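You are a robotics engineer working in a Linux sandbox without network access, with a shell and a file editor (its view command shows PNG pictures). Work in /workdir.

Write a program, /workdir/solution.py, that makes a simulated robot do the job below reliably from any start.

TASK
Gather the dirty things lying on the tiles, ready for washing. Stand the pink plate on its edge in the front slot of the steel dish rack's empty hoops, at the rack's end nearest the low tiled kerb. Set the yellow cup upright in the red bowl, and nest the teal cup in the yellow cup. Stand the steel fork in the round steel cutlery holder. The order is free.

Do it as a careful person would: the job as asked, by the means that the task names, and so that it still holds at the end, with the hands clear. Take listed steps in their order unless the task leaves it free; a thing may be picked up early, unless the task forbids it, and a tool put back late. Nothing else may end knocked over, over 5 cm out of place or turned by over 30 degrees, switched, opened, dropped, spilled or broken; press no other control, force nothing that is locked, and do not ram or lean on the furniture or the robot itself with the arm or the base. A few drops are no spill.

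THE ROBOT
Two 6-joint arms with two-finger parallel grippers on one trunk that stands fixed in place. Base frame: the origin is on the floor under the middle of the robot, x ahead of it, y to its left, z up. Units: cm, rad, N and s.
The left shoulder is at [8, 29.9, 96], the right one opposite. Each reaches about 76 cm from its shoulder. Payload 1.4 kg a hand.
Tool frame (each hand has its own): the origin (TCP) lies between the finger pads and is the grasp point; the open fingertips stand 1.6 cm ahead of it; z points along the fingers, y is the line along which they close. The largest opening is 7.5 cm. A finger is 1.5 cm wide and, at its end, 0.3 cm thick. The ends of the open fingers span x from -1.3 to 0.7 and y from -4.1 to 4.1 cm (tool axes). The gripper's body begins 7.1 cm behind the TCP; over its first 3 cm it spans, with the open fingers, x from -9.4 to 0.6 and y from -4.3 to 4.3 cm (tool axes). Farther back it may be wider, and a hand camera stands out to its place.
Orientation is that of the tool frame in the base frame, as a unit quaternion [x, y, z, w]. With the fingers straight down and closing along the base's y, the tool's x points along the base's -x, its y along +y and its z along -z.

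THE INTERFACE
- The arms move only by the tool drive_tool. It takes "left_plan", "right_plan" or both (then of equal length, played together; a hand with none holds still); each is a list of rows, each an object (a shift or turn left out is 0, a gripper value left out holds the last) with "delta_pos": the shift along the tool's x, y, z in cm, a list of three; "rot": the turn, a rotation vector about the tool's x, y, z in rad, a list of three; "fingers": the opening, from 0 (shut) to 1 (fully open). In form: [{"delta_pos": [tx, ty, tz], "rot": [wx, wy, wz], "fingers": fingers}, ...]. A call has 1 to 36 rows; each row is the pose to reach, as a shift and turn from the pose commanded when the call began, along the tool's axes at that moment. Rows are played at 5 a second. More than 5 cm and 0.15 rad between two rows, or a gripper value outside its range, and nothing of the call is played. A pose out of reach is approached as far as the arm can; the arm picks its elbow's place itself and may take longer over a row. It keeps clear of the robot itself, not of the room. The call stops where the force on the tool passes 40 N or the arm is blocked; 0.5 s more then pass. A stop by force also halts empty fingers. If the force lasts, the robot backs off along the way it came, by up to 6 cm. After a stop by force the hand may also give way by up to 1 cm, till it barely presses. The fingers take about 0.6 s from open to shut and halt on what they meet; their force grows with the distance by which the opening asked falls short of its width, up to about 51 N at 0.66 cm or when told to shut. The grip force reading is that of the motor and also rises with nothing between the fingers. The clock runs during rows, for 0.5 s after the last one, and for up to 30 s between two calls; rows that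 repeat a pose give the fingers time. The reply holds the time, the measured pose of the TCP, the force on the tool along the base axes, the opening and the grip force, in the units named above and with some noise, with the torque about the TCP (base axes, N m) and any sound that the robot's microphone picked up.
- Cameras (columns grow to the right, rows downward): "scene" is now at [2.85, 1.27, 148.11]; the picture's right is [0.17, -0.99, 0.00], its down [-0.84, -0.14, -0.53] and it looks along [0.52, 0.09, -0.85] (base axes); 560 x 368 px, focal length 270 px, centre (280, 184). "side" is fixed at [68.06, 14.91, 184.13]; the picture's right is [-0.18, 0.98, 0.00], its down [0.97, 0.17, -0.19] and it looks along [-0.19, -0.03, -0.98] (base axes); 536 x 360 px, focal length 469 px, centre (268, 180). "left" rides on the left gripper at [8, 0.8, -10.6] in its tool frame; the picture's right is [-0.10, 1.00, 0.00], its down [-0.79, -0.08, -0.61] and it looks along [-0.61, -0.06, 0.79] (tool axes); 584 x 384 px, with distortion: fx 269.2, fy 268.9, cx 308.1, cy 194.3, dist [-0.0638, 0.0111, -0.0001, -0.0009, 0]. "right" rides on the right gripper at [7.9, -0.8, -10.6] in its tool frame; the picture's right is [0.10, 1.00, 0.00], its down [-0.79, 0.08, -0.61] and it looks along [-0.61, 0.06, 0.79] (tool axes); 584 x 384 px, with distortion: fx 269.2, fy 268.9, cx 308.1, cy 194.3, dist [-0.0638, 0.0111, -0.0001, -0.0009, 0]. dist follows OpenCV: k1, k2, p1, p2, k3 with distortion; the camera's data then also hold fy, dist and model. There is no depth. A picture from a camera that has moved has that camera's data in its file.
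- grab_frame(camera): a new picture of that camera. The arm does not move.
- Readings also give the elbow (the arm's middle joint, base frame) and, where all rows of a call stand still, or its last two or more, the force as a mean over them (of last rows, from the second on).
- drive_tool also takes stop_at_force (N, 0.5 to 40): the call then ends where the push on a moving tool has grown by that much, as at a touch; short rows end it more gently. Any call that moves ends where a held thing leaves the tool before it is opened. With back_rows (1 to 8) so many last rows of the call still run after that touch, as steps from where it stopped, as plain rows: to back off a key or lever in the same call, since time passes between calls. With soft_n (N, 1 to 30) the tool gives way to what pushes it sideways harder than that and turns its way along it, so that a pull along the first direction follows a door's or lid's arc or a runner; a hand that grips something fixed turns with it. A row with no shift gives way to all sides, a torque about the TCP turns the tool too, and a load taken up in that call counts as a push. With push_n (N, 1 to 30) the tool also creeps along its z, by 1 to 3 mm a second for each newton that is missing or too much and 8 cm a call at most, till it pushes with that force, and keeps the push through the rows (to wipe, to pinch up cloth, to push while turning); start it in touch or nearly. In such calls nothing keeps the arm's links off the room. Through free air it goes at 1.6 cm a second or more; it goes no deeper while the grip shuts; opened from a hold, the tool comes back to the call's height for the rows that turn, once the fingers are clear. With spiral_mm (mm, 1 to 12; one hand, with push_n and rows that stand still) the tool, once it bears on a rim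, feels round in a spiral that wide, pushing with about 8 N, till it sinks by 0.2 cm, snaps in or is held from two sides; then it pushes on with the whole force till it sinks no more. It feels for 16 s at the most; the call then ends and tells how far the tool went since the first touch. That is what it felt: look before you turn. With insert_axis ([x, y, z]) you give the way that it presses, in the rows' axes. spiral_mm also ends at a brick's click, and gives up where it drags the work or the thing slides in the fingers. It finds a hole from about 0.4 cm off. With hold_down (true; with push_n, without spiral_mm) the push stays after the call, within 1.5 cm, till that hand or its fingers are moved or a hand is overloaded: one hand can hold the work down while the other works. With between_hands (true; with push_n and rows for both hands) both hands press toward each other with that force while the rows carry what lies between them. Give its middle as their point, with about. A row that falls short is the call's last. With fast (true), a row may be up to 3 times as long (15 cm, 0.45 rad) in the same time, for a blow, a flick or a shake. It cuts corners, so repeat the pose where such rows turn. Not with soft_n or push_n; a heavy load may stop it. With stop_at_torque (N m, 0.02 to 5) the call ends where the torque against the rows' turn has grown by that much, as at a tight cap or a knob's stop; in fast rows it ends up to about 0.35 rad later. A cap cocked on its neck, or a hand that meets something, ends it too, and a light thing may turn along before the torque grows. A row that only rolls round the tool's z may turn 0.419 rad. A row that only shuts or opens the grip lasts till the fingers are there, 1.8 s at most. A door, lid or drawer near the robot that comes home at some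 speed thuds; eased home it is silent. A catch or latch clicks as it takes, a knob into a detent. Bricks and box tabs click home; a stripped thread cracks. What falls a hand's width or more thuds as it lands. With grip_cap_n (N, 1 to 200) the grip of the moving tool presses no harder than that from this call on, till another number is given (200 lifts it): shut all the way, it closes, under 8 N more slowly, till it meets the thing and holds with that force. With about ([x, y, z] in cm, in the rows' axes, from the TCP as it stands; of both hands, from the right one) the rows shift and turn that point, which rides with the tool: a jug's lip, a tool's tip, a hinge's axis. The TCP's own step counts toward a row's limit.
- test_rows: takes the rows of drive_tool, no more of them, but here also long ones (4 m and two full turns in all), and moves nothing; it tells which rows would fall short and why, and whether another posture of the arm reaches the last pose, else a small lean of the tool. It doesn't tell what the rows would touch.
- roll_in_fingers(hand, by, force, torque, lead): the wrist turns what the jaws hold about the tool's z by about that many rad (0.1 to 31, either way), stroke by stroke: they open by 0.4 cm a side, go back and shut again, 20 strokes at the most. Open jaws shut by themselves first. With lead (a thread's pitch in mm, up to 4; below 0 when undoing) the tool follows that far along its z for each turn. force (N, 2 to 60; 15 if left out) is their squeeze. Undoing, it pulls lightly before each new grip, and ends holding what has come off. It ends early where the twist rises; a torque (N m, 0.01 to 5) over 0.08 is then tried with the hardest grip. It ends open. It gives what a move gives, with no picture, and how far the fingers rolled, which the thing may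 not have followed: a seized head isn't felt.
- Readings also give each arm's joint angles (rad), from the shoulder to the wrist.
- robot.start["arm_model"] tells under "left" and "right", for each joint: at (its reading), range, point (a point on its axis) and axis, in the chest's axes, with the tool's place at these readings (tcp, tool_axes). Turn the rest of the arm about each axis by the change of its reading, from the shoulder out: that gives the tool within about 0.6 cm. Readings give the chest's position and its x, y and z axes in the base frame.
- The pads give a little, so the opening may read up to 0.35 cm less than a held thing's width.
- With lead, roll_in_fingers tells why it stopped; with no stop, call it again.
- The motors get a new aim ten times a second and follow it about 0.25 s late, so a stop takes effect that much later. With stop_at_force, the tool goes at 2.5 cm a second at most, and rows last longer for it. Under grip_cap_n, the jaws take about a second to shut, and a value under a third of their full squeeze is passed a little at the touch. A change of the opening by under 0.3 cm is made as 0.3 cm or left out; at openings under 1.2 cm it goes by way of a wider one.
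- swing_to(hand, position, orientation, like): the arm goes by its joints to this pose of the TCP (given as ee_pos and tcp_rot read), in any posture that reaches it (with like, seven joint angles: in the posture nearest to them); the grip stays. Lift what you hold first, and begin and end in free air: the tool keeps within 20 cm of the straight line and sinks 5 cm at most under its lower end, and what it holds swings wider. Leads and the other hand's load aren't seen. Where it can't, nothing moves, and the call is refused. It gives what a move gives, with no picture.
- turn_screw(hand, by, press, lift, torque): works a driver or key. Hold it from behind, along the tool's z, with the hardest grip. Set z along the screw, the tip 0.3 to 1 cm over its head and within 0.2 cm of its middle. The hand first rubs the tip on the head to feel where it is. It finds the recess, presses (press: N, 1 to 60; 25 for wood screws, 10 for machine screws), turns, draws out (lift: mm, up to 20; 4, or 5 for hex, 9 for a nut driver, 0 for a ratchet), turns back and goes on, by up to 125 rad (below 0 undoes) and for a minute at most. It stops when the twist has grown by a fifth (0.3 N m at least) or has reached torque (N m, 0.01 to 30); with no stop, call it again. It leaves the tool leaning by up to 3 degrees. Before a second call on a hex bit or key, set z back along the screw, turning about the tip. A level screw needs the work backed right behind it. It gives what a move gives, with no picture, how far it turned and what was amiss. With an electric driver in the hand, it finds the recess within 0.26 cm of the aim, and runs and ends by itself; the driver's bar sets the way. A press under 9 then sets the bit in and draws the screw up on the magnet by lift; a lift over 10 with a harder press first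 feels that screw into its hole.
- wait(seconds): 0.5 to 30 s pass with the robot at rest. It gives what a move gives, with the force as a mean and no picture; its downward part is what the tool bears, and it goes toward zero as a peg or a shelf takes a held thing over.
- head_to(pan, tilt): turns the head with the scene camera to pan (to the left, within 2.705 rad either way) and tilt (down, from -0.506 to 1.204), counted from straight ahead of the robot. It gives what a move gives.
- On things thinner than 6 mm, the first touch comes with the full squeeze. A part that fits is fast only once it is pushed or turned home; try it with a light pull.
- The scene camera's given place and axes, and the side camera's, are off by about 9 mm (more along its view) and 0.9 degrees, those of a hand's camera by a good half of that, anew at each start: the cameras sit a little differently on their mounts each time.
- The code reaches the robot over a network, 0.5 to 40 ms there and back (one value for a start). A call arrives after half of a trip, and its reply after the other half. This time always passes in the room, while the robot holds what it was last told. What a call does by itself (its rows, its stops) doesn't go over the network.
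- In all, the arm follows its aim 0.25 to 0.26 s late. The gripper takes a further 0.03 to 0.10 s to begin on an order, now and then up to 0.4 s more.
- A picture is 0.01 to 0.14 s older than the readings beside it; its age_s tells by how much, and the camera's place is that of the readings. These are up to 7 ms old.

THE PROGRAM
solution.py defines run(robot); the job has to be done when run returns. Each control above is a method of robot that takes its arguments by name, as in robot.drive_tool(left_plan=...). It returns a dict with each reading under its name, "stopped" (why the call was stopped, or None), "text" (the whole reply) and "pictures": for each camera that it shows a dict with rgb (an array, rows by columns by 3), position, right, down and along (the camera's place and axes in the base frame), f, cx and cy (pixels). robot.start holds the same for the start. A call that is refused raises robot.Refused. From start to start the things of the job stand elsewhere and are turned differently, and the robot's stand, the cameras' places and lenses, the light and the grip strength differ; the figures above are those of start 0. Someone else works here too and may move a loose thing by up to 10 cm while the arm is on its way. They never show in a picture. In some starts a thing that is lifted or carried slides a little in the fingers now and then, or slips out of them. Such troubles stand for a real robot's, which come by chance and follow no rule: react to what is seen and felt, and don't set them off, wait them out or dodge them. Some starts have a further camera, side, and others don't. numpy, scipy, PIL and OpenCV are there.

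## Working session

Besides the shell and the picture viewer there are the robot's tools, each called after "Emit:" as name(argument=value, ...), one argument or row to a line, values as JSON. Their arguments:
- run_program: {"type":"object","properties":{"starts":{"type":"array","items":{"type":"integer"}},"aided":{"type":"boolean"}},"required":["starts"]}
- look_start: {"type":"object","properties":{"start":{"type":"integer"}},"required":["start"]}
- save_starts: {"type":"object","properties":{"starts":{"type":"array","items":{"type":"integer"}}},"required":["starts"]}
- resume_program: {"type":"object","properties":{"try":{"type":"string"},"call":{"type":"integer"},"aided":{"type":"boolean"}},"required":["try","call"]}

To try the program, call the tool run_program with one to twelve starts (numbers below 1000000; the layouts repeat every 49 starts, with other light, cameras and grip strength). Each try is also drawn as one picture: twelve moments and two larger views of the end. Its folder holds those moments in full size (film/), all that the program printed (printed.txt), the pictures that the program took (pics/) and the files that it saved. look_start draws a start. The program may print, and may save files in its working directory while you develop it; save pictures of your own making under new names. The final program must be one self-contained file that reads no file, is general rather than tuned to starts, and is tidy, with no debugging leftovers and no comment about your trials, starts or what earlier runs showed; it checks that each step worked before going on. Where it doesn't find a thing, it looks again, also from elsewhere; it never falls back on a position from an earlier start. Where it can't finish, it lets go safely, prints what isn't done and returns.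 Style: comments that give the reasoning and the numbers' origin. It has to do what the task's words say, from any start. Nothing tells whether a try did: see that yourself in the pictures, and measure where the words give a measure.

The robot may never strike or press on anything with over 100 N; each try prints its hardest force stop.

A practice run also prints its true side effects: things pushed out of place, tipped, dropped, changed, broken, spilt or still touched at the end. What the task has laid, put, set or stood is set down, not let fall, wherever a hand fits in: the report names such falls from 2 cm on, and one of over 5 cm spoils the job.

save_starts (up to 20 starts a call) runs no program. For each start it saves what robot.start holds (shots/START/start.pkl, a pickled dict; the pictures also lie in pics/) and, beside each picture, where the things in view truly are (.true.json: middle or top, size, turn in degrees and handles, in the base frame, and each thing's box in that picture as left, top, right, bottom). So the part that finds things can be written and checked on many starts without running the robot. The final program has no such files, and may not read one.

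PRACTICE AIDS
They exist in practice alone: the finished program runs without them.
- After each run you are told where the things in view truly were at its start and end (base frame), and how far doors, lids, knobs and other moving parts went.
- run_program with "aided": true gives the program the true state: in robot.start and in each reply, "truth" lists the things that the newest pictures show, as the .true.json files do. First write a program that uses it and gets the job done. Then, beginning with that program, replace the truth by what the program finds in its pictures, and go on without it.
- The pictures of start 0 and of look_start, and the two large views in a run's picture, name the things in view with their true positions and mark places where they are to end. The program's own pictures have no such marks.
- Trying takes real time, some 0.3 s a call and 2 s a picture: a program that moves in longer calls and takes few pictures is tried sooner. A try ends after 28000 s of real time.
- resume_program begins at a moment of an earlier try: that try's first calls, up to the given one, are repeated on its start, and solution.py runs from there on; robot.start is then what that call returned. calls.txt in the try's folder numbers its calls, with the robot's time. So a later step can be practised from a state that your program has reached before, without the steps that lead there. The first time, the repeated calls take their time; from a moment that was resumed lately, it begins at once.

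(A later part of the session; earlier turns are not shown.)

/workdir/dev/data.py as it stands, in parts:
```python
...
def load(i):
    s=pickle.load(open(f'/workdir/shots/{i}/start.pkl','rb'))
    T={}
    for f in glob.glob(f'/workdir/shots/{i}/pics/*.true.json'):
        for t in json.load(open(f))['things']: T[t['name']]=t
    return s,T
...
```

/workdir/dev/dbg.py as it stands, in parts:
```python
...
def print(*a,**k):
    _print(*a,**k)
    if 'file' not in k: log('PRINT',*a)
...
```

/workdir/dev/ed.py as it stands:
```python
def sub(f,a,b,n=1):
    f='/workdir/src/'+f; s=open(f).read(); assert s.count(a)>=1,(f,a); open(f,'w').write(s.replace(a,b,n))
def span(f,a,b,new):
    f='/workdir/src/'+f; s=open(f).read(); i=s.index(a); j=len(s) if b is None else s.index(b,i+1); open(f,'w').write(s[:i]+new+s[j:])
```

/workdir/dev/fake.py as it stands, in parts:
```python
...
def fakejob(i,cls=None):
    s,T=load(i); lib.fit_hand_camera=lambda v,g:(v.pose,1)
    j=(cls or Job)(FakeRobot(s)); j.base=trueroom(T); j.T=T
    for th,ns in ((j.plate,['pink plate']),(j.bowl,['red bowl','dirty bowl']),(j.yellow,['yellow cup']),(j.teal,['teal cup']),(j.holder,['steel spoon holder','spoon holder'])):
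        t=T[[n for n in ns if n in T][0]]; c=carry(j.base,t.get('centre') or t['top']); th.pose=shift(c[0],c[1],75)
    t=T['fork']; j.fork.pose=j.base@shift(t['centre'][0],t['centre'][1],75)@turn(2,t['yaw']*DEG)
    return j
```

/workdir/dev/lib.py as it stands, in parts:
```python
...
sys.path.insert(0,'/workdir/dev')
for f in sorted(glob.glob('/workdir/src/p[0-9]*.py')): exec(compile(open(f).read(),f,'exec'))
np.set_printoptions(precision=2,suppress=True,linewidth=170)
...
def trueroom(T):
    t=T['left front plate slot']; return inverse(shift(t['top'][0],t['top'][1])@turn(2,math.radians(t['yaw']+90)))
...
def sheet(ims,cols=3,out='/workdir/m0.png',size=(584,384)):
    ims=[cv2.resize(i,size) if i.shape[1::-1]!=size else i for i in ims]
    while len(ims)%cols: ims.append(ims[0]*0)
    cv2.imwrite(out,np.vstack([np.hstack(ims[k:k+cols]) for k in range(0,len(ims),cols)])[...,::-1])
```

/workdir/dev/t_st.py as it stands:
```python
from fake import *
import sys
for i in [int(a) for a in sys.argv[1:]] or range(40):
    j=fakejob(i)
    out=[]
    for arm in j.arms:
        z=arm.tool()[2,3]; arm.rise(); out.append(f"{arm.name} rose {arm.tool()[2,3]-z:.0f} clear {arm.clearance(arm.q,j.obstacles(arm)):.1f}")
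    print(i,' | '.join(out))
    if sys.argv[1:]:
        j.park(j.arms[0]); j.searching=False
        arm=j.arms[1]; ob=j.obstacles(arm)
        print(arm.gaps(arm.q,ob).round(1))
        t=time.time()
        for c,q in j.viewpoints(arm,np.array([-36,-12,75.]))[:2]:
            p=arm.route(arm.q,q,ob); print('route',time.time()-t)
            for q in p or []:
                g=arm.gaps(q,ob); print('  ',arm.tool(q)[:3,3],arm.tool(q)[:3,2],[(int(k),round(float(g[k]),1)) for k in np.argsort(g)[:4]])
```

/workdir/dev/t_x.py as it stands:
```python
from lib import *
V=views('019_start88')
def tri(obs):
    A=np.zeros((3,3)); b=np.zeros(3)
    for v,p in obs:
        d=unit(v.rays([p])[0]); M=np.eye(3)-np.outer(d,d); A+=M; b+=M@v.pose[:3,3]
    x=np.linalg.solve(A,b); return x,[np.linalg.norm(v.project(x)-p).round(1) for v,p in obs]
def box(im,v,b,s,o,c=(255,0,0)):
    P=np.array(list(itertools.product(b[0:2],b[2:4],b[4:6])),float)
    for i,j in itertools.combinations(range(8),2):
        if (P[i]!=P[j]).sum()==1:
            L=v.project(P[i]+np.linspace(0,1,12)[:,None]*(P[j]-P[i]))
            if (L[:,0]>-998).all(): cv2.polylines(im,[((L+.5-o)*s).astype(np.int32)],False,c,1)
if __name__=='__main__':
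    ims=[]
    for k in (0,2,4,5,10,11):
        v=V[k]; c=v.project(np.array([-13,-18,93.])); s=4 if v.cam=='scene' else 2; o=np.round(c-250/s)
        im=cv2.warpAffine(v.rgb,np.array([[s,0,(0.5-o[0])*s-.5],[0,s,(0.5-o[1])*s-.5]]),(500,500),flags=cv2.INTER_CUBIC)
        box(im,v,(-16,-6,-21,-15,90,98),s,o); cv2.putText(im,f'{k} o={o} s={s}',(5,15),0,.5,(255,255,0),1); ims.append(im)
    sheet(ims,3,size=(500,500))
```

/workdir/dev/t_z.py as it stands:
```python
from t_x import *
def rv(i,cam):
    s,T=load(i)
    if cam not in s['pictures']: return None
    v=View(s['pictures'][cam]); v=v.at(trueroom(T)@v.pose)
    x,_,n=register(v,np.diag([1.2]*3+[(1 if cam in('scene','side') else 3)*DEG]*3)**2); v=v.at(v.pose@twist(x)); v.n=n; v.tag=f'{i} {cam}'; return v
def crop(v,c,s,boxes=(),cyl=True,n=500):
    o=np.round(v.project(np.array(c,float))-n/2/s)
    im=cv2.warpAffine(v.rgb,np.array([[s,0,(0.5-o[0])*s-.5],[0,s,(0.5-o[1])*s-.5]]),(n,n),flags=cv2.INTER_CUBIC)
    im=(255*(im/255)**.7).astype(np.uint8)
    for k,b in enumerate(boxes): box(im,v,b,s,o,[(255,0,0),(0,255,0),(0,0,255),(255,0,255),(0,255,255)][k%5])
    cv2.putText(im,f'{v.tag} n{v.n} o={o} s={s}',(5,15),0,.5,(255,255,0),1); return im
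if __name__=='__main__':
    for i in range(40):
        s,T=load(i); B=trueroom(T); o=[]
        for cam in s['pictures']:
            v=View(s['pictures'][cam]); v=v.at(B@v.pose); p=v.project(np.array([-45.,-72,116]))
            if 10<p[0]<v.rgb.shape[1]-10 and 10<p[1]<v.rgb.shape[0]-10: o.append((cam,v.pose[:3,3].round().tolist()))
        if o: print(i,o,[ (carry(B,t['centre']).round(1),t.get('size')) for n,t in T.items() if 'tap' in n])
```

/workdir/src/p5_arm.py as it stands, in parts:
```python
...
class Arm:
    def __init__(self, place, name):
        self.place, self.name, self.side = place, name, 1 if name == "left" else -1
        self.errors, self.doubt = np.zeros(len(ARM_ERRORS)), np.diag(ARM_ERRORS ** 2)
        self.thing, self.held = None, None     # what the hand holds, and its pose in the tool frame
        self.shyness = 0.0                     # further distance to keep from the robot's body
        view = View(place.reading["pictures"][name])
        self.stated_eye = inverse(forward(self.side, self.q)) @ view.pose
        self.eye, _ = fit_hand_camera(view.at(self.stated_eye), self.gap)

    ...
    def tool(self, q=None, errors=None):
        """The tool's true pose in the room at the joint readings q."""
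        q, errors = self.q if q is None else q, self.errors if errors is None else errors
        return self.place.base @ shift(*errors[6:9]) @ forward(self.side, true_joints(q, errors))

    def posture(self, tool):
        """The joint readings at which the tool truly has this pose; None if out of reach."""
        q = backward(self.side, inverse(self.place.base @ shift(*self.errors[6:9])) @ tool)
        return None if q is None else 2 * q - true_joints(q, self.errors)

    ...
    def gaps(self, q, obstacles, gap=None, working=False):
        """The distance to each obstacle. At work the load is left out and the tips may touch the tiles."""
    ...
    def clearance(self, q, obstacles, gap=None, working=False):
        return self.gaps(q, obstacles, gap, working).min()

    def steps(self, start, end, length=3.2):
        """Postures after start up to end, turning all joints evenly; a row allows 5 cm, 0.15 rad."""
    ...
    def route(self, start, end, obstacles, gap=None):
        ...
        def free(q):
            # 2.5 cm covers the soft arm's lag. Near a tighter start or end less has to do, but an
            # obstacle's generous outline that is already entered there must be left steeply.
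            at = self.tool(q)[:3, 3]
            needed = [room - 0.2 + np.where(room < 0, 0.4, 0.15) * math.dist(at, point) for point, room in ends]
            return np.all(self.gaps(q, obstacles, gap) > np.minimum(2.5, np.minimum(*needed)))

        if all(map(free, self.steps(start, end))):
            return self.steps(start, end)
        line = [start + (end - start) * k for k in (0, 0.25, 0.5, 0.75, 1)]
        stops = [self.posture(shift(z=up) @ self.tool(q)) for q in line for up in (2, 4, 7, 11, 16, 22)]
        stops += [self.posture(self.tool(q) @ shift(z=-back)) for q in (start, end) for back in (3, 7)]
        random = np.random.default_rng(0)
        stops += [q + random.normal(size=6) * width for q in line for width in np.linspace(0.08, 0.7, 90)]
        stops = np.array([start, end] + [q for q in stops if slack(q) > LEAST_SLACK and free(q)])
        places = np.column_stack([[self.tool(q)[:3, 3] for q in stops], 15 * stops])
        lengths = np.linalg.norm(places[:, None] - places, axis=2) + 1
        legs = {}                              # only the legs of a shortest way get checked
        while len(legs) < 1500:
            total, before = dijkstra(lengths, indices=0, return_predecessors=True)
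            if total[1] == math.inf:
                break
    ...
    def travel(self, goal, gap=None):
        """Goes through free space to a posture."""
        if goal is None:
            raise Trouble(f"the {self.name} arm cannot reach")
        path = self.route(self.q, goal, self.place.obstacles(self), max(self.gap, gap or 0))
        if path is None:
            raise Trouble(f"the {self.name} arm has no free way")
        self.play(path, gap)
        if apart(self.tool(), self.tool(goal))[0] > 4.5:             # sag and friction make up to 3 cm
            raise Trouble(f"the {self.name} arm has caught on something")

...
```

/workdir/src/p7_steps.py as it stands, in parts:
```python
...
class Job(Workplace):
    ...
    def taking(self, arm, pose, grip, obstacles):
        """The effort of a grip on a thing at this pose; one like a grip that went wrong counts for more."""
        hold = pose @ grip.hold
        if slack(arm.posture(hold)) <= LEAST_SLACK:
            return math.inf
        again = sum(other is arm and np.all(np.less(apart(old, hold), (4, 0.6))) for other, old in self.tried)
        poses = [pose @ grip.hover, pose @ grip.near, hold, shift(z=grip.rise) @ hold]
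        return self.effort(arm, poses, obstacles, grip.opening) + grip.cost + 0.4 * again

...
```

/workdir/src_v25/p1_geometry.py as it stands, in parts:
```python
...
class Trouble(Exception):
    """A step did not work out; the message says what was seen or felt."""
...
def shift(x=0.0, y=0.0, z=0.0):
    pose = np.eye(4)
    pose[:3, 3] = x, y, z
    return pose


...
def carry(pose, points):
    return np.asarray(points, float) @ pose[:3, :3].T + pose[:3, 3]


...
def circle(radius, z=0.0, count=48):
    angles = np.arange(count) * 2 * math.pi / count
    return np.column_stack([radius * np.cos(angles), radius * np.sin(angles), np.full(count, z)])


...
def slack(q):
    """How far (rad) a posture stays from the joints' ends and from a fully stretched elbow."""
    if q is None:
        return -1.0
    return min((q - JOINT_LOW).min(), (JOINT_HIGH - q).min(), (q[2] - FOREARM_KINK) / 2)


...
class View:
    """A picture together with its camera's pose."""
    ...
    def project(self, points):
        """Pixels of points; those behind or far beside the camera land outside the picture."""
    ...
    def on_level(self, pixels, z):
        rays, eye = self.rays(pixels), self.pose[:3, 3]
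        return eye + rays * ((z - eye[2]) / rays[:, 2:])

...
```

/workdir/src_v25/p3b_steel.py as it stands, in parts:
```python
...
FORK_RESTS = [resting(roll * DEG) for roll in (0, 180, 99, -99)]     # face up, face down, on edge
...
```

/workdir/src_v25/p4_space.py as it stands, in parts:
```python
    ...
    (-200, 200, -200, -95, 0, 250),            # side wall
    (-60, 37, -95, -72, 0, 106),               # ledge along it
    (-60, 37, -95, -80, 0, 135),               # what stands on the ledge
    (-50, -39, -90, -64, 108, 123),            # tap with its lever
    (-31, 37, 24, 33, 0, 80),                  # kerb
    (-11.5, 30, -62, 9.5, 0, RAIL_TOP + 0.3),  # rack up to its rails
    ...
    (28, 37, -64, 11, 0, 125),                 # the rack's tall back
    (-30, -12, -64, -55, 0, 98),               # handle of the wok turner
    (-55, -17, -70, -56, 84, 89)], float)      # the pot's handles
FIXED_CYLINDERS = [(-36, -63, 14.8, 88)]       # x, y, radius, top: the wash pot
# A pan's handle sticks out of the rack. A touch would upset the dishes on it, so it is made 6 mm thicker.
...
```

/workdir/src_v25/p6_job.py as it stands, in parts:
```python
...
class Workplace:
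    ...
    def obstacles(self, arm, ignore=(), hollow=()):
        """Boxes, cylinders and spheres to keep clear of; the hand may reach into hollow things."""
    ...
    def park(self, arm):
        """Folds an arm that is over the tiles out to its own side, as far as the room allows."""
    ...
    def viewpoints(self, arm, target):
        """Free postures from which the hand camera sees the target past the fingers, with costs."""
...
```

View /workdir/m0.png

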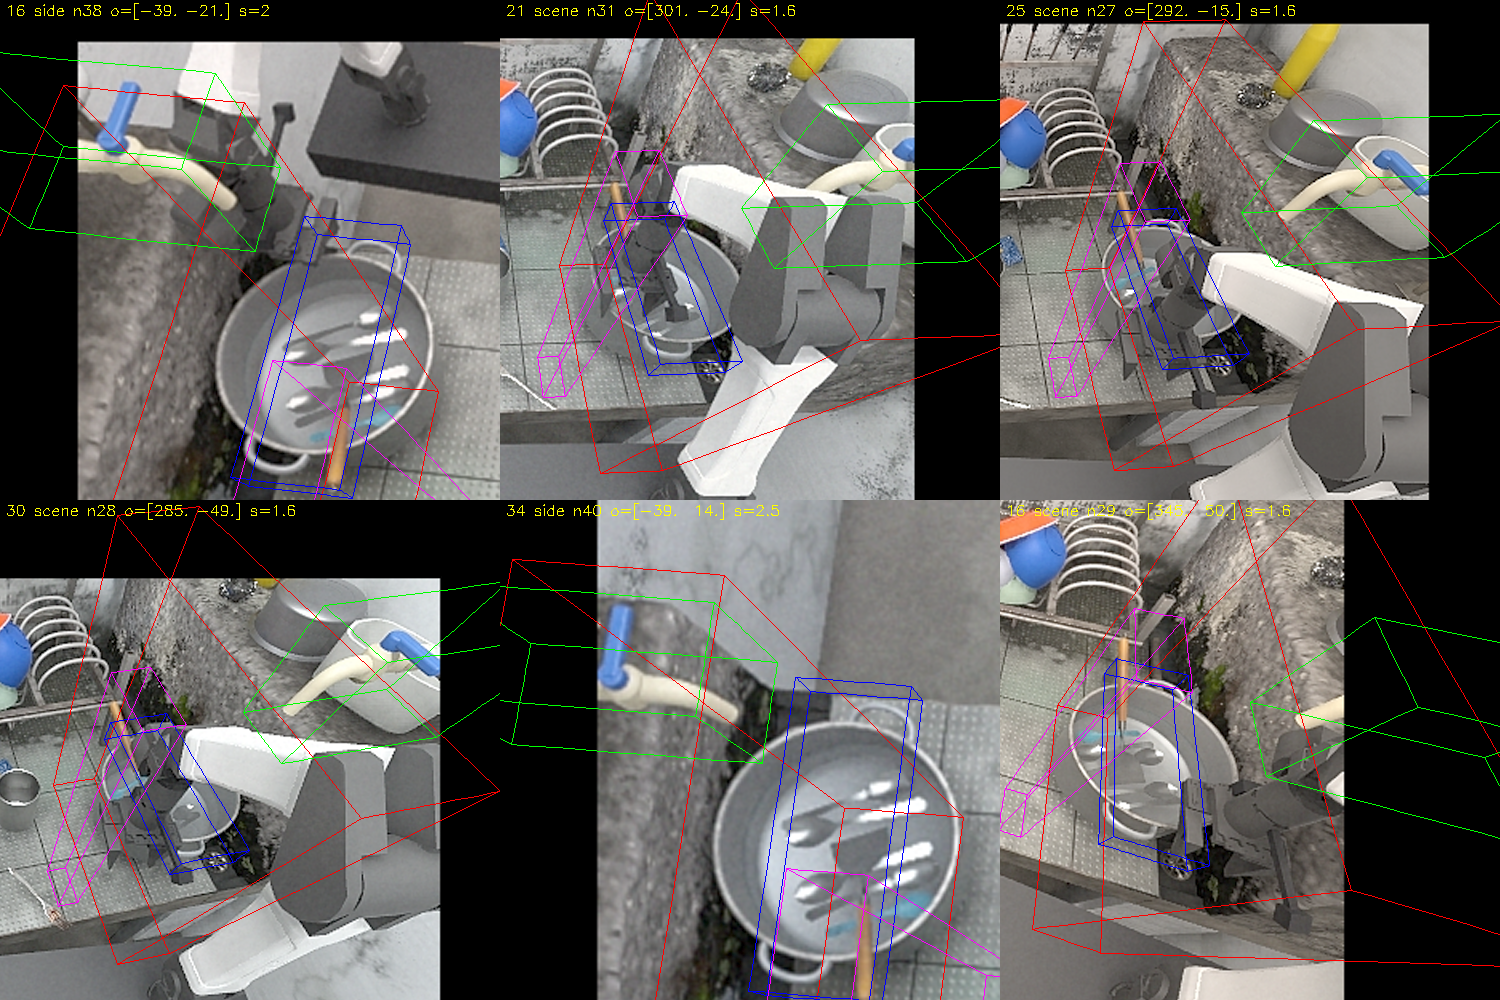

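```bash
cd /workdir/dev && OMP_NUM_THREADS=1 timeout 300 python3 - <<'E'
from t_z import *
a,b,c,d,e,f=[rv(i,k) for i,k in ((16,'side'),(21,'scene'),(25,'scene'),(30,'scene'),(34,'side'),(16,'scene'))]
print('spout',tri([(a,(75,81.5)),(c,(470,119.4)),(d,(466.3,83.5)),(e,(52.2,101.2))]))
print('lever base',tri([(a,(17,50.5)),(c,(532,85)),(d,(532,38.5))]))
print('lever end',a.on_level([(27,21.5)],120.5),e.on_level([(9.8,56.8)],120.5))
print('turner',tri([(a,(129.5,222.5)),(b,(373.5,91.6)),(c,(367.6,105.6)),(d,(357.5,79)),(f,(422.5,136))]))
print('near handle',tri([(a,(150,99)),(b,(404,204)),(f,(425,260.6)),(e,(112,95))]))
print('far handle',tri([(a,(97,214)),(e,(78,205)),(f,(452.5,163.7))]))
ims=[]
for v,s in ((a,2),(b,1.6),(c,1.6),(rv(16,'right'),1),(e,2.5),(f,1.6)):
    cc=(-42,-72,95) if 'right' not in v.tag else (-50,-74,85)
    im=crop(v,cc,s); o=np.round(v.project(np.array(cc,float))-250/s)
    for (y,z),col in (((-72,103),(255,0,0)),((-78,103),(0,255,0)),((-84,103),(0,0,255)),((-78,75),(0,255,255))):
        L=v.project(np.linspace((-58,y,z),(30,y,z),30)); L=L[L[:,0]>-998]; cv2.polylines(im,[((L+.5-o)*s).astype(np.int32)],False,col,1)
    L=v.project(circle(14.8,87.5)+(-36,-63,0)); cv2.polylines(im,[((L+.5-o)*s).astype(np.int32)],True,(255,0,255),1)
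    ims.append(im)
sheet(ims,3,size=(500,500))
for i in range(40):
    s,T=load(i); B=trueroom(T)
    for n,t in T.items():
        if 'centre' in t and carry(B,t['centre'])[1]<-55 and i in(16,21,25,30): print(i,n,carry(B,t['centre']),t.get('foot_top_z'),{k:t[k] for k in t if 'size' in k})
E
```

```text
spout (array([-42.97, -67.09, 110.62]), [np.float64(1.5), np.float64(1.2), np.float64(2.3), np.float64(1.4)])
lever base (array([-43.07, -73.92, 119.93]), [np.float64(0.2), np.float64(1.3), np.float64(1.7)])
lever end [[-49.59 -73.64 120.5 ]] [[-49.75 -73.74 120.5 ]]
turner (array([-16.69, -55.32,  93.66]), [np.float64(3.7), np.float64(1.2), np.float64(0.2), np.float64(1.9), np.float64(1.9)])
near handle (array([-53.56, -59.81,  85.88]), [np.float64(1.3), np.float64(4.2), np.float64(1.5), np.float64(2.9)])
far handle (array([-18.95, -66.24,  87.7 ]), [np.float64(2.7), np.float64(2.3), np.float64(4.8)])
16 big wash pot [-35.87 -62.85  81.3 ] [75.0, 87.6] {'size': [28.4, 35.9, 12.6]}
16 steel wok turner [-27.09 -59.05  85.1 ] [74.5, 95.7] {'size': [31.7, 7.6, 1.9]}
16 blue tap lever [-45.35 -73.72 120.2 ] None {}
21 big wash pot [-35.92 -62.88  81.3 ] [75.0, 87.6] {'size': [28.4, 35.9, 12.6]}
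21 steel wok turner [-26.98 -59.09  85.1 ] [74.5, 95.7] {'size': [31.7, 7.6, 1.9]}
21 blue tap lever [-45.4  -73.76 120.2 ] None {}
21 white soap tub [-36.14 -92.29 107.6 ] [103.3, 111.8] {'size': [19.2, 11.0, 8.5]}
25 big wash pot [-35.96 -62.79  81.3 ] [75.0, 87.6] {'size': [28.4, 35.9, 12.6]}
25 steel wok turner [-27.11 -58.99  85.1 ] [74.5, 95.7] {'size': [31.7, 7.6, 1.9]}
25 blue tap lever [-45.45 -73.65 120.2 ] None {}
30 big wash pot [-35.96 -62.79  81.3 ] [75.0, 87.6] {'size': [28.4, 35.9, 12.6]}
30 steel wok turner [-27.11 -58.99  85.1 ] [74.5, 95.7] {'size': [31.7, 7.6, 1.9]}
30 blue tap lever [-45.45 -73.65 120.2 ] None {}
```

View /workdir/m0.png

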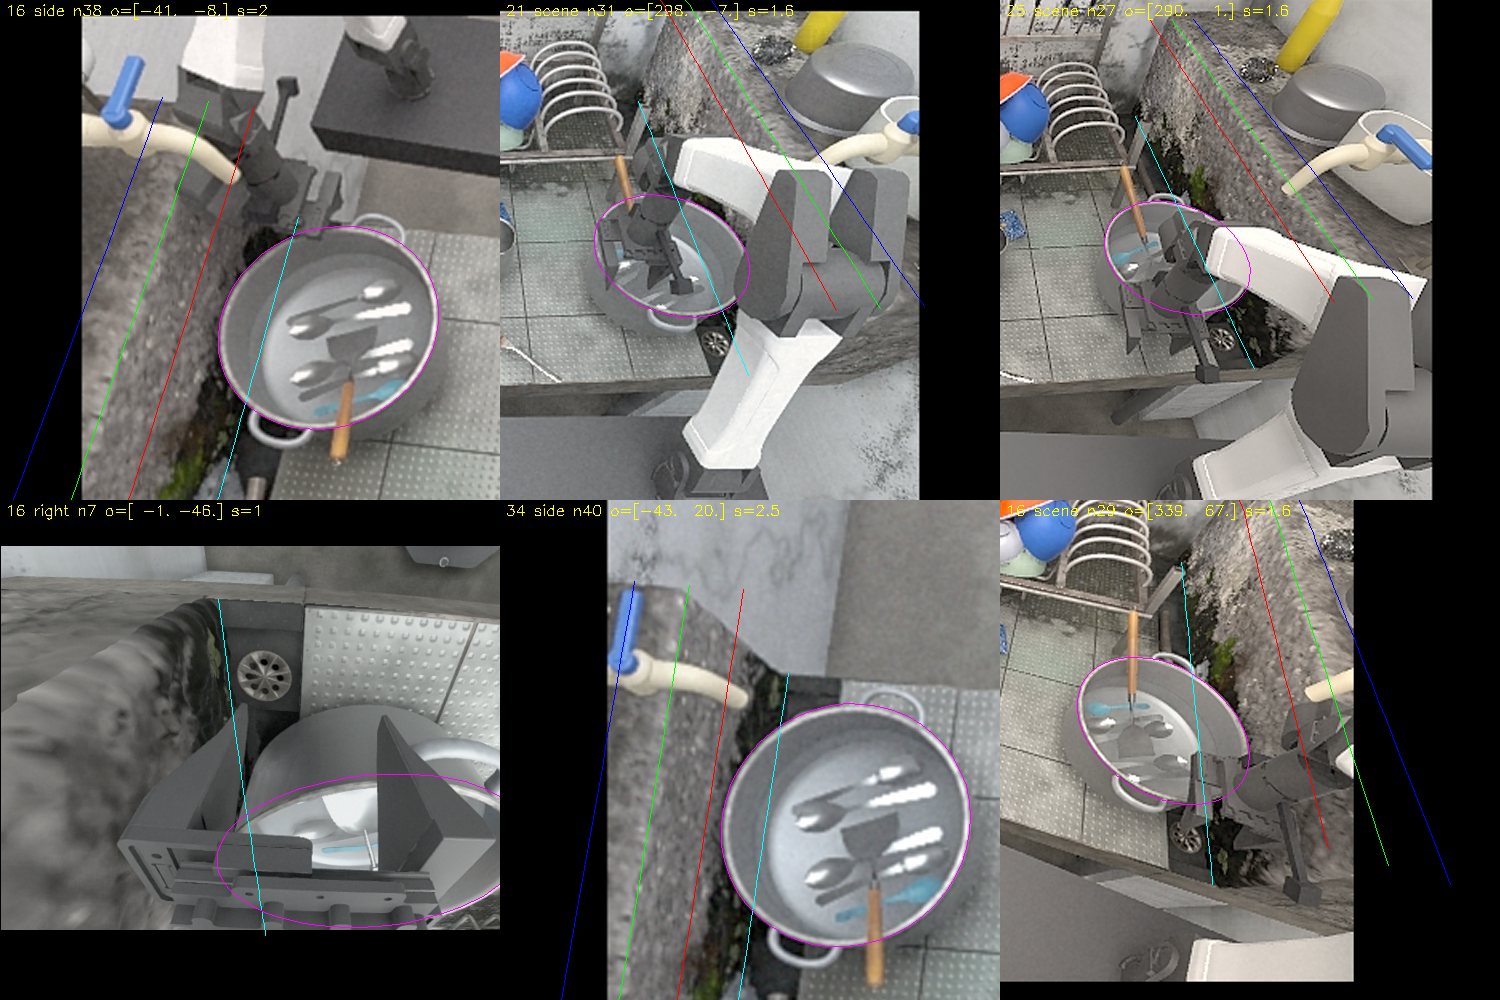

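```bash
cd /workdir/dev && python3 - <<'E'
from ed import *
span('p4_space.py','    (-60, 37, -95, -72, 0, 106),','    (-31, 37, 24','''    (-60, 37, -95, -77.5, 0, 104),             # ledge along it
    (-48, 37, -95, -82, 0, 135),               # what stands on the ledge
    (-45, -41, -90, -65.5, 109.5, 122),        # tap
    (-51, -41, -76, -71.5, 118, 122.5),        # its lever
''')
span('p4_space.py','    (-30, -12, -64, -55, 0, 98),','FIXED_CYLINDERS','''    (-30, -14, -71, -53.5, 0, 96.5),           # handle of the wok turner, and the pot's far handle
    (-54.5, -48, -65, -55, 84, 88)], float)    # the pot's near handle
''')
E
OMP_NUM_THREADS=1 timeout 300 python3 t_st.py 16
```

```text
16 left rose 0 clear 6.7 | right rose 0 clear -3.3
[11.9 76.8 18.   0.5  5.5 -3.3 -0.1 90.3 33.4 68.5 42.3 73.  71.6 69.3 35.  68.2 12.3  0.1  2.  58.8 44.  52.8 65.1 37.7 38.8 11.8  9.5]
route 3.7294256687164307
route 7.931554794311523
```

```bash
cd /workdir/dev && python3 - <<'E'
from ed import *
sub('p5_arm.py','''        random = np.random.default_rng(0)
''','''        stops += [self.posture(shift(*aside) @ self.tool(start)) for aside in circle(9, 2, 24)]
        random = np.random.default_rng(0)
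''')
E
OMP_NUM_THREADS=1 timeout 300 python3 t_st.py 16
```

```text
16 left rose 0 clear 6.7 | right rose 0 clear -3.3
[11.9 76.8 18.   0.5  5.5 -3.3 -0.1 90.3 33.4 68.5 42.3 73.  71.6 69.3 35.  68.2 12.3  0.1  2.  58.8 44.  52.8 65.1 37.7 38.8 11.8  9.5]
route 4.3457865715026855
route 9.341547012329102
```

```bash
cd /workdir/dev && OMP_NUM_THREADS=1 timeout 300 python3 - <<'E'
from fake import *
j=fakejob(16); j.park(j.arms[0]); j.searching=False; arm=j.arms[1]; ob=j.obstacles(arm)
for a in circle(9,2,24)[7:16]:
    q=arm.posture(shift(*a)@arm.tool()); print(a,slack(q))
    for s in arm.steps(arm.q,q):
        g=arm.gaps(s,ob); print('    ',[(int(k),round(float(g[k]),1)) for k in np.argsort(g)[:5]])
for c,q in j.viewpoints(arm,np.array([-36,-12,75.]))[:2]: print(q,arm.clearance(q,ob))
E
```

```text
[-2.33  8.69  2.  ] 0.5236165753438047
     [(5, -3.1), (17, -0.5), (6, 1.1), (18, 2.3), (3, 2.9)]
     [(5, -2.7), (17, 0.1), (6, 2.4), (18, 3.0), (3, 5.1)]
     [(5, -1.5), (17, 0.9), (6, 4.0), (18, 4.2), (26, 6.6)]
     [(5, 0.2), (17, 1.8), (18, 5.1), (6, 5.8), (26, 5.9)]
[-4.5   7.79  2.  ] 0.5153589916564201
     [(5, -2.5), (17, -0.1), (6, 0.9), (3, 2.7), (18, 2.9)]
     [(5, -1.5), (17, 1.1), (6, 2.1), (18, 3.9), (3, 4.8)]
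     [(5, -1.1), (17, 2.3), (6, 3.7), (18, 5.1), (26, 5.8)]
     [(5, 0.5), (17, 3.5), (26, 4.8), (6, 5.5), (18, 6.5)]
[-6.36  6.36  2.  ] 0.5032593841309496
     [(5, -1.9), (17, 0.5), (6, 0.6), (3, 2.4), (18, 3.2)]
     [(5, -1.0), (6, 1.7), (17, 1.9), (3, 4.0), (18, 4.5)]
     [(5, -0.1), (6, 3.3), (17, 3.4), (26, 5.3), (3, 5.6)]
     [(5, 1.4), (26, 4.1), (17, 4.9), (6, 5.1), (25, 6.1)]
[-7.79  4.5   2.  ] 0.4936425558968871
     [(5, -1.0), (6, 0.5), (17, 1.4), (3, 2.2), (18, 4.1)]
     [(5, 0.5), (6, 2.2), (3, 3.7), (17, 3.8), (26, 5.7)]
     [(5, 2.8), (26, 4.0), (6, 4.2), (25, 4.9), (3, 5.0)]
[-8.69  2.33  2.  ] 0.4924263835486098
     [(5, -0.7), (6, 0.2), (3, 1.2), (17, 1.7), (18, 4.4)]
     [(5, 1.2), (6, 1.8), (3, 2.0), (17, 4.4), (26, 6.2)]
     [(3, 2.9), (6, 3.4), (5, 3.8), (25, 4.2), (26, 4.7)]
[-9.  0.  2.] 0.5007370503809301
     [(5, -0.9), (6, -0.2), (3, 0.3), (17, 1.3), (18, 3.8)]
     [(3, 0.2), (5, 0.4), (6, 0.4), (17, 3.3), (4, 4.8)]
     [(3, 0.3), (6, 1.9), (5, 2.3), (17, 5.1), (4, 5.3)]
     [(3, 0.5), (6, 3.3), (25, 4.1), (5, 4.4), (26, 6.1)]
[-8.69 -2.33  2.  ] 0.513908927579664
     [(5, -1.0), (3, -0.4), (6, -0.3), (17, 1.5), (18, 3.8)]
     [(3, -1.1), (6, 0.2), (5, 0.4), (4, 3.3), (17, 3.6)]
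     [(3, -1.5), (6, 1.6), (5, 2.2), (4, 3.2), (17, 5.4)]
     [(3, -1.8), (6, 3.3), (4, 4.1), (5, 4.4), (25, 4.5)]
[-7.79 -4.5   2.  ] 0.5251548166600353
     [(5, -1.3), (3, -0.9), (6, -0.3), (17, 1.7), (4, 3.6)]
     [(3, -2.2), (6, -0.0), (5, 0.1), (4, 2.0), (17, 3.8)]
     [(3, -3.2), (6, 1.0), (4, 1.3), (5, 1.7), (17, 5.9)]
     [(3, -3.6), (4, 1.8), (6, 2.6), (5, 3.7), (25, 5.5)]
[-6.36 -6.36  2.  ] 0.5295805057073166
     [(3, -1.9), (5, -1.2), (6, -0.4), (4, 2.4), (17, 2.6)]
     [(3, -4.0), (4, -0.1), (6, -0.0), (5, 0.3), (17, 5.5)]
     [(3, -5.3), (4, -0.4), (6, 1.3), (5, 2.4), (25, 6.9)]
[ 0.92  0.56  1.41  0.64  1.57 -0.01] 6.399533609425944
[ 0.94  0.57  1.39  0.65  1.57 -1.22] 7.036153751622877
```

```bash
cd /workdir/dev && python3 - <<'E'
from ed import *
span('p5_arm.py','            # 2.5 cm covers the soft arm','            return np.all(self.gaps(q','''            # 2.5 cm covers the soft arm's lag. Near a tighter start or end less has to do, but an
            # obstacle's generous outline that is already entered there must be left within 6 cm.
            at = self.tool(q)[:3, 3]
            needed = [room - 0.2 + np.maximum(0.15, -room / 6) * math.dist(at, point) for point, room in ends]
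''')
sub('p5_arm.py','''        if path is None:
            raise Trouble(f"the {self.name} arm has no free way")''','''        self.boxed_in = path is None
        if self.boxed_in:
            raise Trouble(f"the {self.name} arm has no free way")''')
sub('p5_arm.py','''        view = View(place.reading["pictures"][name])''','''        self.boxed_in = False                  # whether it found no way the last time
        view = View(place.reading["pictures"][name])''')
sub('p7_steps.py','grip.cost + 0.4 * again','grip.cost + 0.4 * again + 2 * arm.boxed_in')
E
OMP_NUM_THREADS=1 timeout 300 python3 t_st.py 16;  OMP_NUM_THREADS=1 timeout 570 python3 t_plan.py 0 $(seq 0 19)
```

```text
16 left rose 0 clear 6.7 | right rose 0 clear -3.3
[11.9 76.8 18.   0.5  5.5 -3.3 -0.1 90.3 33.4 68.5 42.3 73.  71.6 69.3 35.  68.2 12.3  0.1  2.  58.8 44.  52.8 65.1 37.7 38.8 11.8  9.5]
route 1.1684796810150146
   [-56.94 -68.08  89.63] [ 0.01 -0.01 -1.  ] [(5, -1.0), (6, 0.5), (17, 1.4), (3, 2.2)]
   [-59.56 -66.57  90.29] [ 0.01 -0.01 -1.  ] [(5, 0.5), (6, 2.2), (3, 3.7), (17, 3.8)]
   [-62.22 -65.22  90.57] [ 0.01 -0.01 -1.  ] [(5, 2.8), (26, 4.0), (6, 4.2), (25, 4.9)]
   [-60.76 -64.72  91.17] [ 0.02 -0.05 -1.  ] [(5, 1.4), (26, 4.5), (6, 4.8), (17, 5.5)]
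   [-59.29 -63.98  91.8 ] [ 0.05 -0.09 -0.99] [(5, 1.0), (17, 4.9), (26, 5.0), (6, 5.9)]
   [-57.85 -63.02  92.47] [ 0.08 -0.12 -0.99] [(5, 2.1), (17, 4.3), (26, 5.6), (18, 7.0)]
   [-56.46 -61.81  93.17] [ 0.12 -0.15 -0.98] [(17, 3.9), (5, 4.0), (18, 6.0), (26, 6.2)]
   [-55.17 -60.38  93.9 ] [ 0.16 -0.17 -0.97] [(17, 3.8), (18, 5.8), (5, 6.4), (26, 6.8)]
   [-54.   -58.73  94.67] [ 0.21 -0.18 -0.96] [(17, 4.1), (18, 6.2), (26, 7.4), (5, 7.4)]
   [-52.98 -56.87  95.47] [ 0.26 -0.19 -0.95] [(17, 4.9), (18, 7.1), (26, 8.0), (5, 8.3)]
   [-52.15 -54.82  96.3 ] [ 0.31 -0.19 -0.93] [(17, 6.2), (18, 8.0), (26, 8.6), (5, 9.4)]
   [-51.53 -52.6   97.15] [ 0.36 -0.18 -0.91] [(17, 7.9), (18, 9.1), (26, 9.3), (5, 11.0)]
   [-50.09 -49.96  96.83] [ 0.38 -0.13 -0.92] [(18, 8.6), (17, 8.9), (26, 10.5), (5, 12.6)]
   [-48.8  -47.21  96.45] [ 0.38 -0.07 -0.92] [(18, 8.3), (17, 9.7), (26, 11.9), (5, 14.6)]
   [-47.66 -44.37  96.  ] [ 0.39 -0.01 -0.92] [(18, 8.2), (17, 11.3), (26, 13.3), (16, 15.2)]
   [-46.68 -41.45  95.48] [ 0.39  0.05 -0.92] [(18, 8.8), (17, 13.4), (26, 14.7), (16, 15.8)]
   [-45.89 -38.46  94.91] [ 0.39  0.1  -0.92] [(18, 10.1), (17, 14.6), (23, 16.0), (26, 16.2)]
   [-45.28 -35.42  94.27] [ 0.38  0.16 -0.91] [(18, 12.0), (23, 13.7), (20, 14.5), (17, 15.2)]
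   [-44.86 -32.35  93.58] [ 0.37  0.22 -0.9 ] [(23, 11.1), (20, 11.8), (18, 14.4), (25, 15.7)]
   [-44.65 -29.27  92.83] [ 0.36  0.27 -0.89] [(23, 8.9), (20, 9.5), (25, 15.1), (0, 16.0)]
   [-44.65 -26.19  92.02] [ 0.34  0.33 -0.88] [(23, 7.2), (20, 7.7), (25, 14.4), (0, 15.4)]
   [-44.85 -23.14  91.17] [ 0.32  0.38 -0.87] [(23, 6.4), (20, 6.7), (25, 13.6), (0, 14.7)]
route 2.4815704822540283
   [-56.94 -68.08  89.63] [ 0.01 -0.01 -1.  ] [(5, -1.0), (6, 0.5), (17, 1.4), (3, 2.2)]
   [-59.56 -66.57  90.29] [ 0.01 -0.01 -1.  ] [(5, 0.5), (6, 2.2), (3, 3.7), (17, 3.8)]
   [-62.22 -65.22  90.57] [ 0.01 -0.01 -1.  ] [(5, 2.8), (26, 4.0), (6, 4.2), (25, 4.9)]
   [-61.38 -65.22  90.93] [ 0.02 -0.03 -1.  ] [(5, 1.9), (6, 4.5), (26, 4.6), (25, 5.4)]
   [-60.49 -65.13  91.31] [ 0.03 -0.06 -1.  ] [(5, 1.2), (6, 4.9), (26, 5.3), (17, 5.7)]
   [-59.56 -64.96  91.72] [ 0.04 -0.08 -1.  ] [(5, 0.9), (6, 5.5), (17, 5.6), (26, 6.1)]
   [-58.6  -64.71  92.15] [ 0.06 -0.1  -0.99] [(5, 1.1), (17, 4.9), (6, 6.2), (26, 7.0)]
   [-57.62 -64.36  92.6 ] [ 0.08 -0.12 -0.99] [(5, 1.8), (17, 4.5), (18, 6.2), (6, 6.9)]
   [-56.63 -63.9   93.08] [ 0.1  -0.13 -0.99] [(5, 2.7), (17, 4.6), (18, 5.5), (6, 7.8)]
   [-55.62 -63.35  93.58] [ 0.12 -0.15 -0.98] [(5, 3.9), (17, 4.5), (18, 5.2), (3, 8.2)]
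   [-54.63 -62.69  94.1 ] [ 0.14 -0.16 -0.98] [(17, 4.4), (5, 5.3), (18, 5.4), (3, 8.1)]
   [-53.65 -61.92  94.64] [ 0.17 -0.17 -0.97] [(17, 4.5), (18, 6.0), (5, 6.7), (3, 8.2)]
   [-52.69 -61.05  95.21] [ 0.19 -0.18 -0.96] [(17, 4.7), (5, 6.3), (18, 6.6), (3, 8.8)]
   [-51.77 -60.07  95.8 ] [ 0.22 -0.19 -0.96] [(17, 5.1), (5, 6.5), (18, 6.7), (3, 9.6)]
   [-50.9  -58.98  96.41] [ 0.25 -0.19 -0.95] [(17, 5.6), (18, 6.8), (5, 7.1), (6, 10.3)]
   [-50.09 -57.79  97.03] [ 0.28 -0.19 -0.94] [(17, 6.2), (18, 7.1), (5, 7.9), (6, 9.8)]
   [-49.34 -56.5   97.68] [ 0.31 -0.19 -0.93] [(17, 6.8), (5, 7.0), (18, 7.5), (6, 9.6)]
   [-48.67 -55.11  98.34] [ 0.34 -0.19 -0.92] [(5, 6.3), (17, 7.4), (18, 7.9), (6, 9.8)]
   [-48.09 -53.64  99.01] [ 0.37 -0.18 -0.91] [(5, 6.2), (17, 8.1), (18, 8.5), (6, 10.4)]
   [-46.67 -51.22  98.73] [ 0.38 -0.13 -0.92] [(5, 6.3), (18, 8.3), (17, 8.4), (6, 12.2)]
   [-45.36 -48.7   98.38] [ 0.39 -0.08 -0.92] [(5, 7.2), (18, 8.2), (17, 9.2), (16, 12.3)]
   [-44.18 -46.09  97.98] [ 0.39 -0.03 -0.92] [(18, 8.5), (5, 8.6), (17, 10.7), (16, 12.8)]
   [-43.14 -43.4   97.52] [ 0.39  0.02 -0.92] [(18, 9.2), (5, 10.6), (17, 12.6), (16, 14.0)]
   [-42.24 -40.64  97.  ] [ 0.39  0.08 -0.92] [(18, 10.3), (5, 12.8), (17, 14.8), (23, 15.2)]
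   [-41.49 -37.83  96.42] [ 0.39  0.13 -0.91] [(18, 12.0), (23, 12.9), (5, 15.2), (16, 15.3)]
   [-40.9  -34.97  95.79] [ 0.38  0.18 -0.91] [(23, 10.8), (18, 14.0), (16, 14.9), (20, 17.6)]
   [-40.48 -32.09  95.11] [ 0.37  0.23 -0.9 ] [(23, 9.3), (20, 14.9), (16, 15.0), (18, 15.2)]
   [-40.23 -29.18  94.38] [ 0.36  0.28 -0.89] [(23, 8.2), (20, 12.3), (18, 15.1), (16, 15.7)]
   [-40.15 -26.27  93.61] [ 0.34  0.33 -0.88] [(23, 7.5), (20, 9.8), (0, 15.3), (18, 15.4)]
   [-40.25 -23.38  92.78] [ 0.32  0.38 -0.87] [(23, 7.0), (20, 7.6), (0, 14.5), (21, 14.8)]
0 yell l 2.2 | teal l 1.2 | slide l 3.7 | rack_plate l 2.0 l35 s20 | move_fork r 5.9 x0 f-1 t27 s21 | !!fork: no arm can take the fork and bring it to @stand_fork:555/e:8 rows 549 looks 11 33s
1 yell r 2.0 | teal l 1.2 | rack_plate l 2.0 l35 s0 | stand_fork r 2.8 x-1 f+1 t10 s0 rows 575 looks 15 21s
2 yell r 1.6 | teal r 1.1 | rack_plate r 2.3 l40 s0 | stand_fork r 2.7 x-2 f+1 t20 s0 rows 420 looks 10 4s
3 yell l 1.6 | teal l 1.1 | rack_plate l 2.2 l35 s10 | stand_fork r 2.5 x0 f+1 t30 s0 rows 549 looks 18 30s
4 yell r 1.5 | teal r 1.1 | rack_plate l 4.3 l45 s20 | stand_fork r 2.8 x-2 f+1 t10 s0 rows 550 looks 15 12s
5 yell l 2.1 | teal l 1.1 | rack_plate l 2.6 l35 s20 | stand_fork l 3.2 x-2 f+1 t10 s0 rows 595 looks 17 27s
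6 yell r 1.8 | teal l 1.1 | rack_plate r 4.4 l40 s-40 | stand_fork r 2.8 x-2 f+1 t10 s0 rows 540 looks 12 22s
7 yell r 1.6 | teal r 1.2 | slide l 4.7 | rack_plate l 2.6 l35 s40 | move_fork l 4.7 x1 f+1 t-30 s0 | move_fork l 11.7 x1 f+1 t-30 s0 | slide l 9.1 | !!fork: no arm can take the fork and bring it to @stand_fork:555/e:8 rows 720 looks 16 54s
8 yell l 2.1 | teal l 1.1 | rack_plate l 2.7 l40 s0 | stand_fork r 3.1 x-2 f+1 t10 s0 rows 533 looks 14 20s
9 yell l 2.0 | teal l 1.2 | slide l 4.4 | rack_plate l 2.3 l35 s10 | stand_fork r 3.3 x-2 f+1 t10 s0 rows 615 looks 13 30s
10 yell l 2.0 | teal l 1.2 | slide l 3.9 | rack_plate l 2.1 l35 s20 | move_fork l 5.3 x0 f-1 t15 s0 | stand_fork l 6.6 x-2 f+1 t10 s0 rows 714 looks 12 22s
11 yell l 1.6 | teal l 1.1 | slide l 3.7 | rack_plate l 1.8 l35 s0 | stand_fork r 3.5 x-2 f+1 t10 s0 rows 568 looks 12 28s
12 yell l 1.9 | teal l 1.1 | slide l 4.0 | rack_plate l 2.1 l35 s10 | move_fork r 6.6 x2 f+1 t-30 s0 | move_fork l 13.3 x-2 f-1 t40 s-17 | !!fork: no arm can take the fork and bring it to @stand_fork:555/e:8 rows 606 looks 13 63s
13 move_cup l 3.6 | yell l 1.9 | teal r 1.4 | slide l 4.2 | rack_plate l 2.1 l35 s30 | stand_fork r 3.4 x-2 f+1 t20 s0 rows 803 looks 15 9s
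14 yell l 1.6 | teal l 1.1 | slide l 3.8 | rack_plate l 2.2 l35 s10 | stand_fork l 3.4 x-2 f+1 t10 s0 rows 633 looks 13 33s
15 yell l 2.1 | teal l 1.1 | rack_plate l 1.8 l35 s0 | move_fork r 4.8 x0 f+1 t-27 s-21 | move_fork r 8.9 x0 f+1 t-15 s0 | move_fork r 15.4 x1 f+1 t0 s0 | slide r 13.9 rows 653 looks 14 47s
16 yell l 1.5 | teal l 1.1 | slide l 4.4 | rack_plate l 1.7 l35 s0 | stand_fork l 2.7 x-2 f+1 t20 s0 rows 541 looks 11 6s
17 yell l 1.7 | teal l 1.2 | slide l 3.8 | rack_plate l 2.0 l35 s20 | move_fork r 6.6 x0 f-1 t27 s-21 | move_fork r 15.0 x0 f-1 t30 s0 | !!fork: no arm can take the fork and bring it to @stand_fork:555/e:8 rows 616 looks 12 42s
18 yell l 1.6 | teal l 1.2 | slide l 3.6 | rack_plate l 1.8 l35 s10 | move_fork l 5.3 x1 f+1 t-30 s0 | stand_fork l 6.7 x-1 f+1 t10 s-0 rows 613 looks 10 17s
19 yell l 2.0 | teal l 1.1 | rack_plate l 2.2 l35 s20 | stand_fork r 2.8 x-2 f+1 t10 s0 rows 556 looks 14 27s
```

```bash
cd /workdir/dev && sed -i "s#glob.glob('/workdir/src/p\[0-9\]\*.py')#glob.glob('/workdir/'+os.environ.get('SRC','src')+'/p[0-9]*.py')#" lib.py && SRC=src_v25 FORK=1 OMP_NUM_THREADS=1 timeout 280 python3 t_plan.py 0 0 7 12 17; FORK=1 OMP_NUM_THREADS=1 timeout 280 python3 t_plan.py 0 0 7 12 17; grep -h -A3 ">stand_fork" ../runs/026_start{17,115,15}/log.txt | cut -c1-100; python3 -c "
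from lib import *
print(FORK_RESTS[0])"
```

```text
0 move_fork r 5.9 x0 f-1 t27 s21 | stand_fork l 4.9 x-2 f+1 t20 s-0 rows 460 looks 10 4s
7 move_fork l 4.7 x1 f+1 t-30 s0 | stand_fork r 3.3 x1 f+1 t30 s-0 rows 316 looks 12 4s
12 move_fork r 6.6 x2 f+1 t-30 s0 | stand_fork l 4.0 x-1 f+1 t20 s0 rows 406 looks 9 3s
17 move_fork r 6.6 x0 f-1 t27 s-21 | stand_fork l 6.5 x-2 f+1 t10 s-0 rows 426 looks 11 4s
parking: the left arm has no free way
parking: the left arm has no free way
parking: the left arm has no free way
parking: the left arm has no free way
parking: the left arm has no free way
parking: the left arm has no free way
parking: the left arm has no free way
parking: the left arm has no free way
parking: the left arm has no free way
parking: the left arm has no free way
parking: the left arm has no free way
parking: the left arm has no free way
parking: the right arm has no free way
parking: the right arm has no free way
parking: the right arm has no free way
parking: the right arm has no free way
parking: the right arm has no free way
parking: the right arm has no free way
parking: the right arm has no free way
parking: the right arm has no free way
parking: the right arm has no free way
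parking: the right arm has no free way
parking: the right arm has no free way
parking: the right arm has no free way
parking: the right arm has no free way
parking: the right arm has no free way
parking: the right arm has no free way
parking: the right arm has no free way
parking: the right arm has no free way
parking: the right arm has no free way
parking: the left arm has no free way
parking: the left arm has no free way
parking: the left arm has no free way
parking: the right arm has no free way
parking: the right arm has no free way
parking: the right arm has no free way
parking: the left arm has no free way
parking: the left arm has no free way
parking: the left arm has no free way
parking: the right arm has no free way
parking: the right arm has no free way
parking: the right arm has no free way
0 move_fork r 5.9 x0 f-1 t27 s21 | !!fork: no arm can take the fork and bring it to @stand_fork:555/e:8 rows 146 looks 4 28s
7 move_fork l 4.7 x1 f+1 t-30 s0 | move_fork l 11.7 x1 f+1 t-30 s0 | slide l 9.1 | !!fork: no arm can take the fork and bring it to @stand_fork:555/e:8 rows 248 looks 8 50s
12 move_fork r 6.6 x2 f+1 t-30 s0 | move_fork l 13.3 x-2 f-1 t40 s-17 | !!fork: no arm can take the fork and bring it to @stand_fork:555/e:8 rows 219 looks 8 58s
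17 move_fork r 6.6 x0 f-1 t27 s-21 | move_fork r 15.0 x0 f-1 t30 s0 | !!fork: no arm can take the fork and bring it to @stand_fork:555/e:8 rows 194 looks 5 37s
>stand_fork
>move_fork   
   t=179.6 right 34 rows at [-43.78 -18.12  87.93] err [ 0.15 -0.71  0.52] 1.5 deg F [3.  1.1 0.5] g
  look 18 right sd 0.18
--
>stand_fork
>reach_for left fork 
   t=219.9 left 33 rows at [-42.65 -11.91  83.06] err [-0.24  0.19 -0.61] 0.3 deg F [-8.9  7.6 -0.2]
  look 21 left sd 0.12
--
>stand_fork
>move_fork   
   t=155.2 right 32 rows at [-44.94 -16.97  88.01] err [-0.13 -0.02  0.69] 1.0 deg F [0.3 1.2 1.1] g
  look 14 right sd 0.25
--
>stand_fork
>reach_for left fork 
   t=199.5 left 33 rows at [-42.43 -12.15  83.83] err [ 0.16 -0.01  0.16] 0.6 deg F [-4.5  4.6  1. ]
  look 19 left sd 0.12
--
>stand_fork
>move_fork   
   t=142.0 right 25 rows at [-41.99 -12.73  91.06] err [-0.68  0.14  0.71] 0.6 deg F [-4.8 -3.5 -0.2
  look 14 right sd 0.25
--
>stand_fork
>reach_for right fork 
   t=185.8 right 42 rows at [-44.33 -12.51  83.37] err [-0.35 -0.67 -0.24] 0.5 deg F [-2.5 -5.6 -0.1
  look 18 right sd 0.17
[[ 1.    0.    0.    0.  ]
 [ 0.    1.    0.    0.  ]
 [ 0.    0.    1.   -0.01]
 [ 0.    0.    0.    1.  ]]
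```

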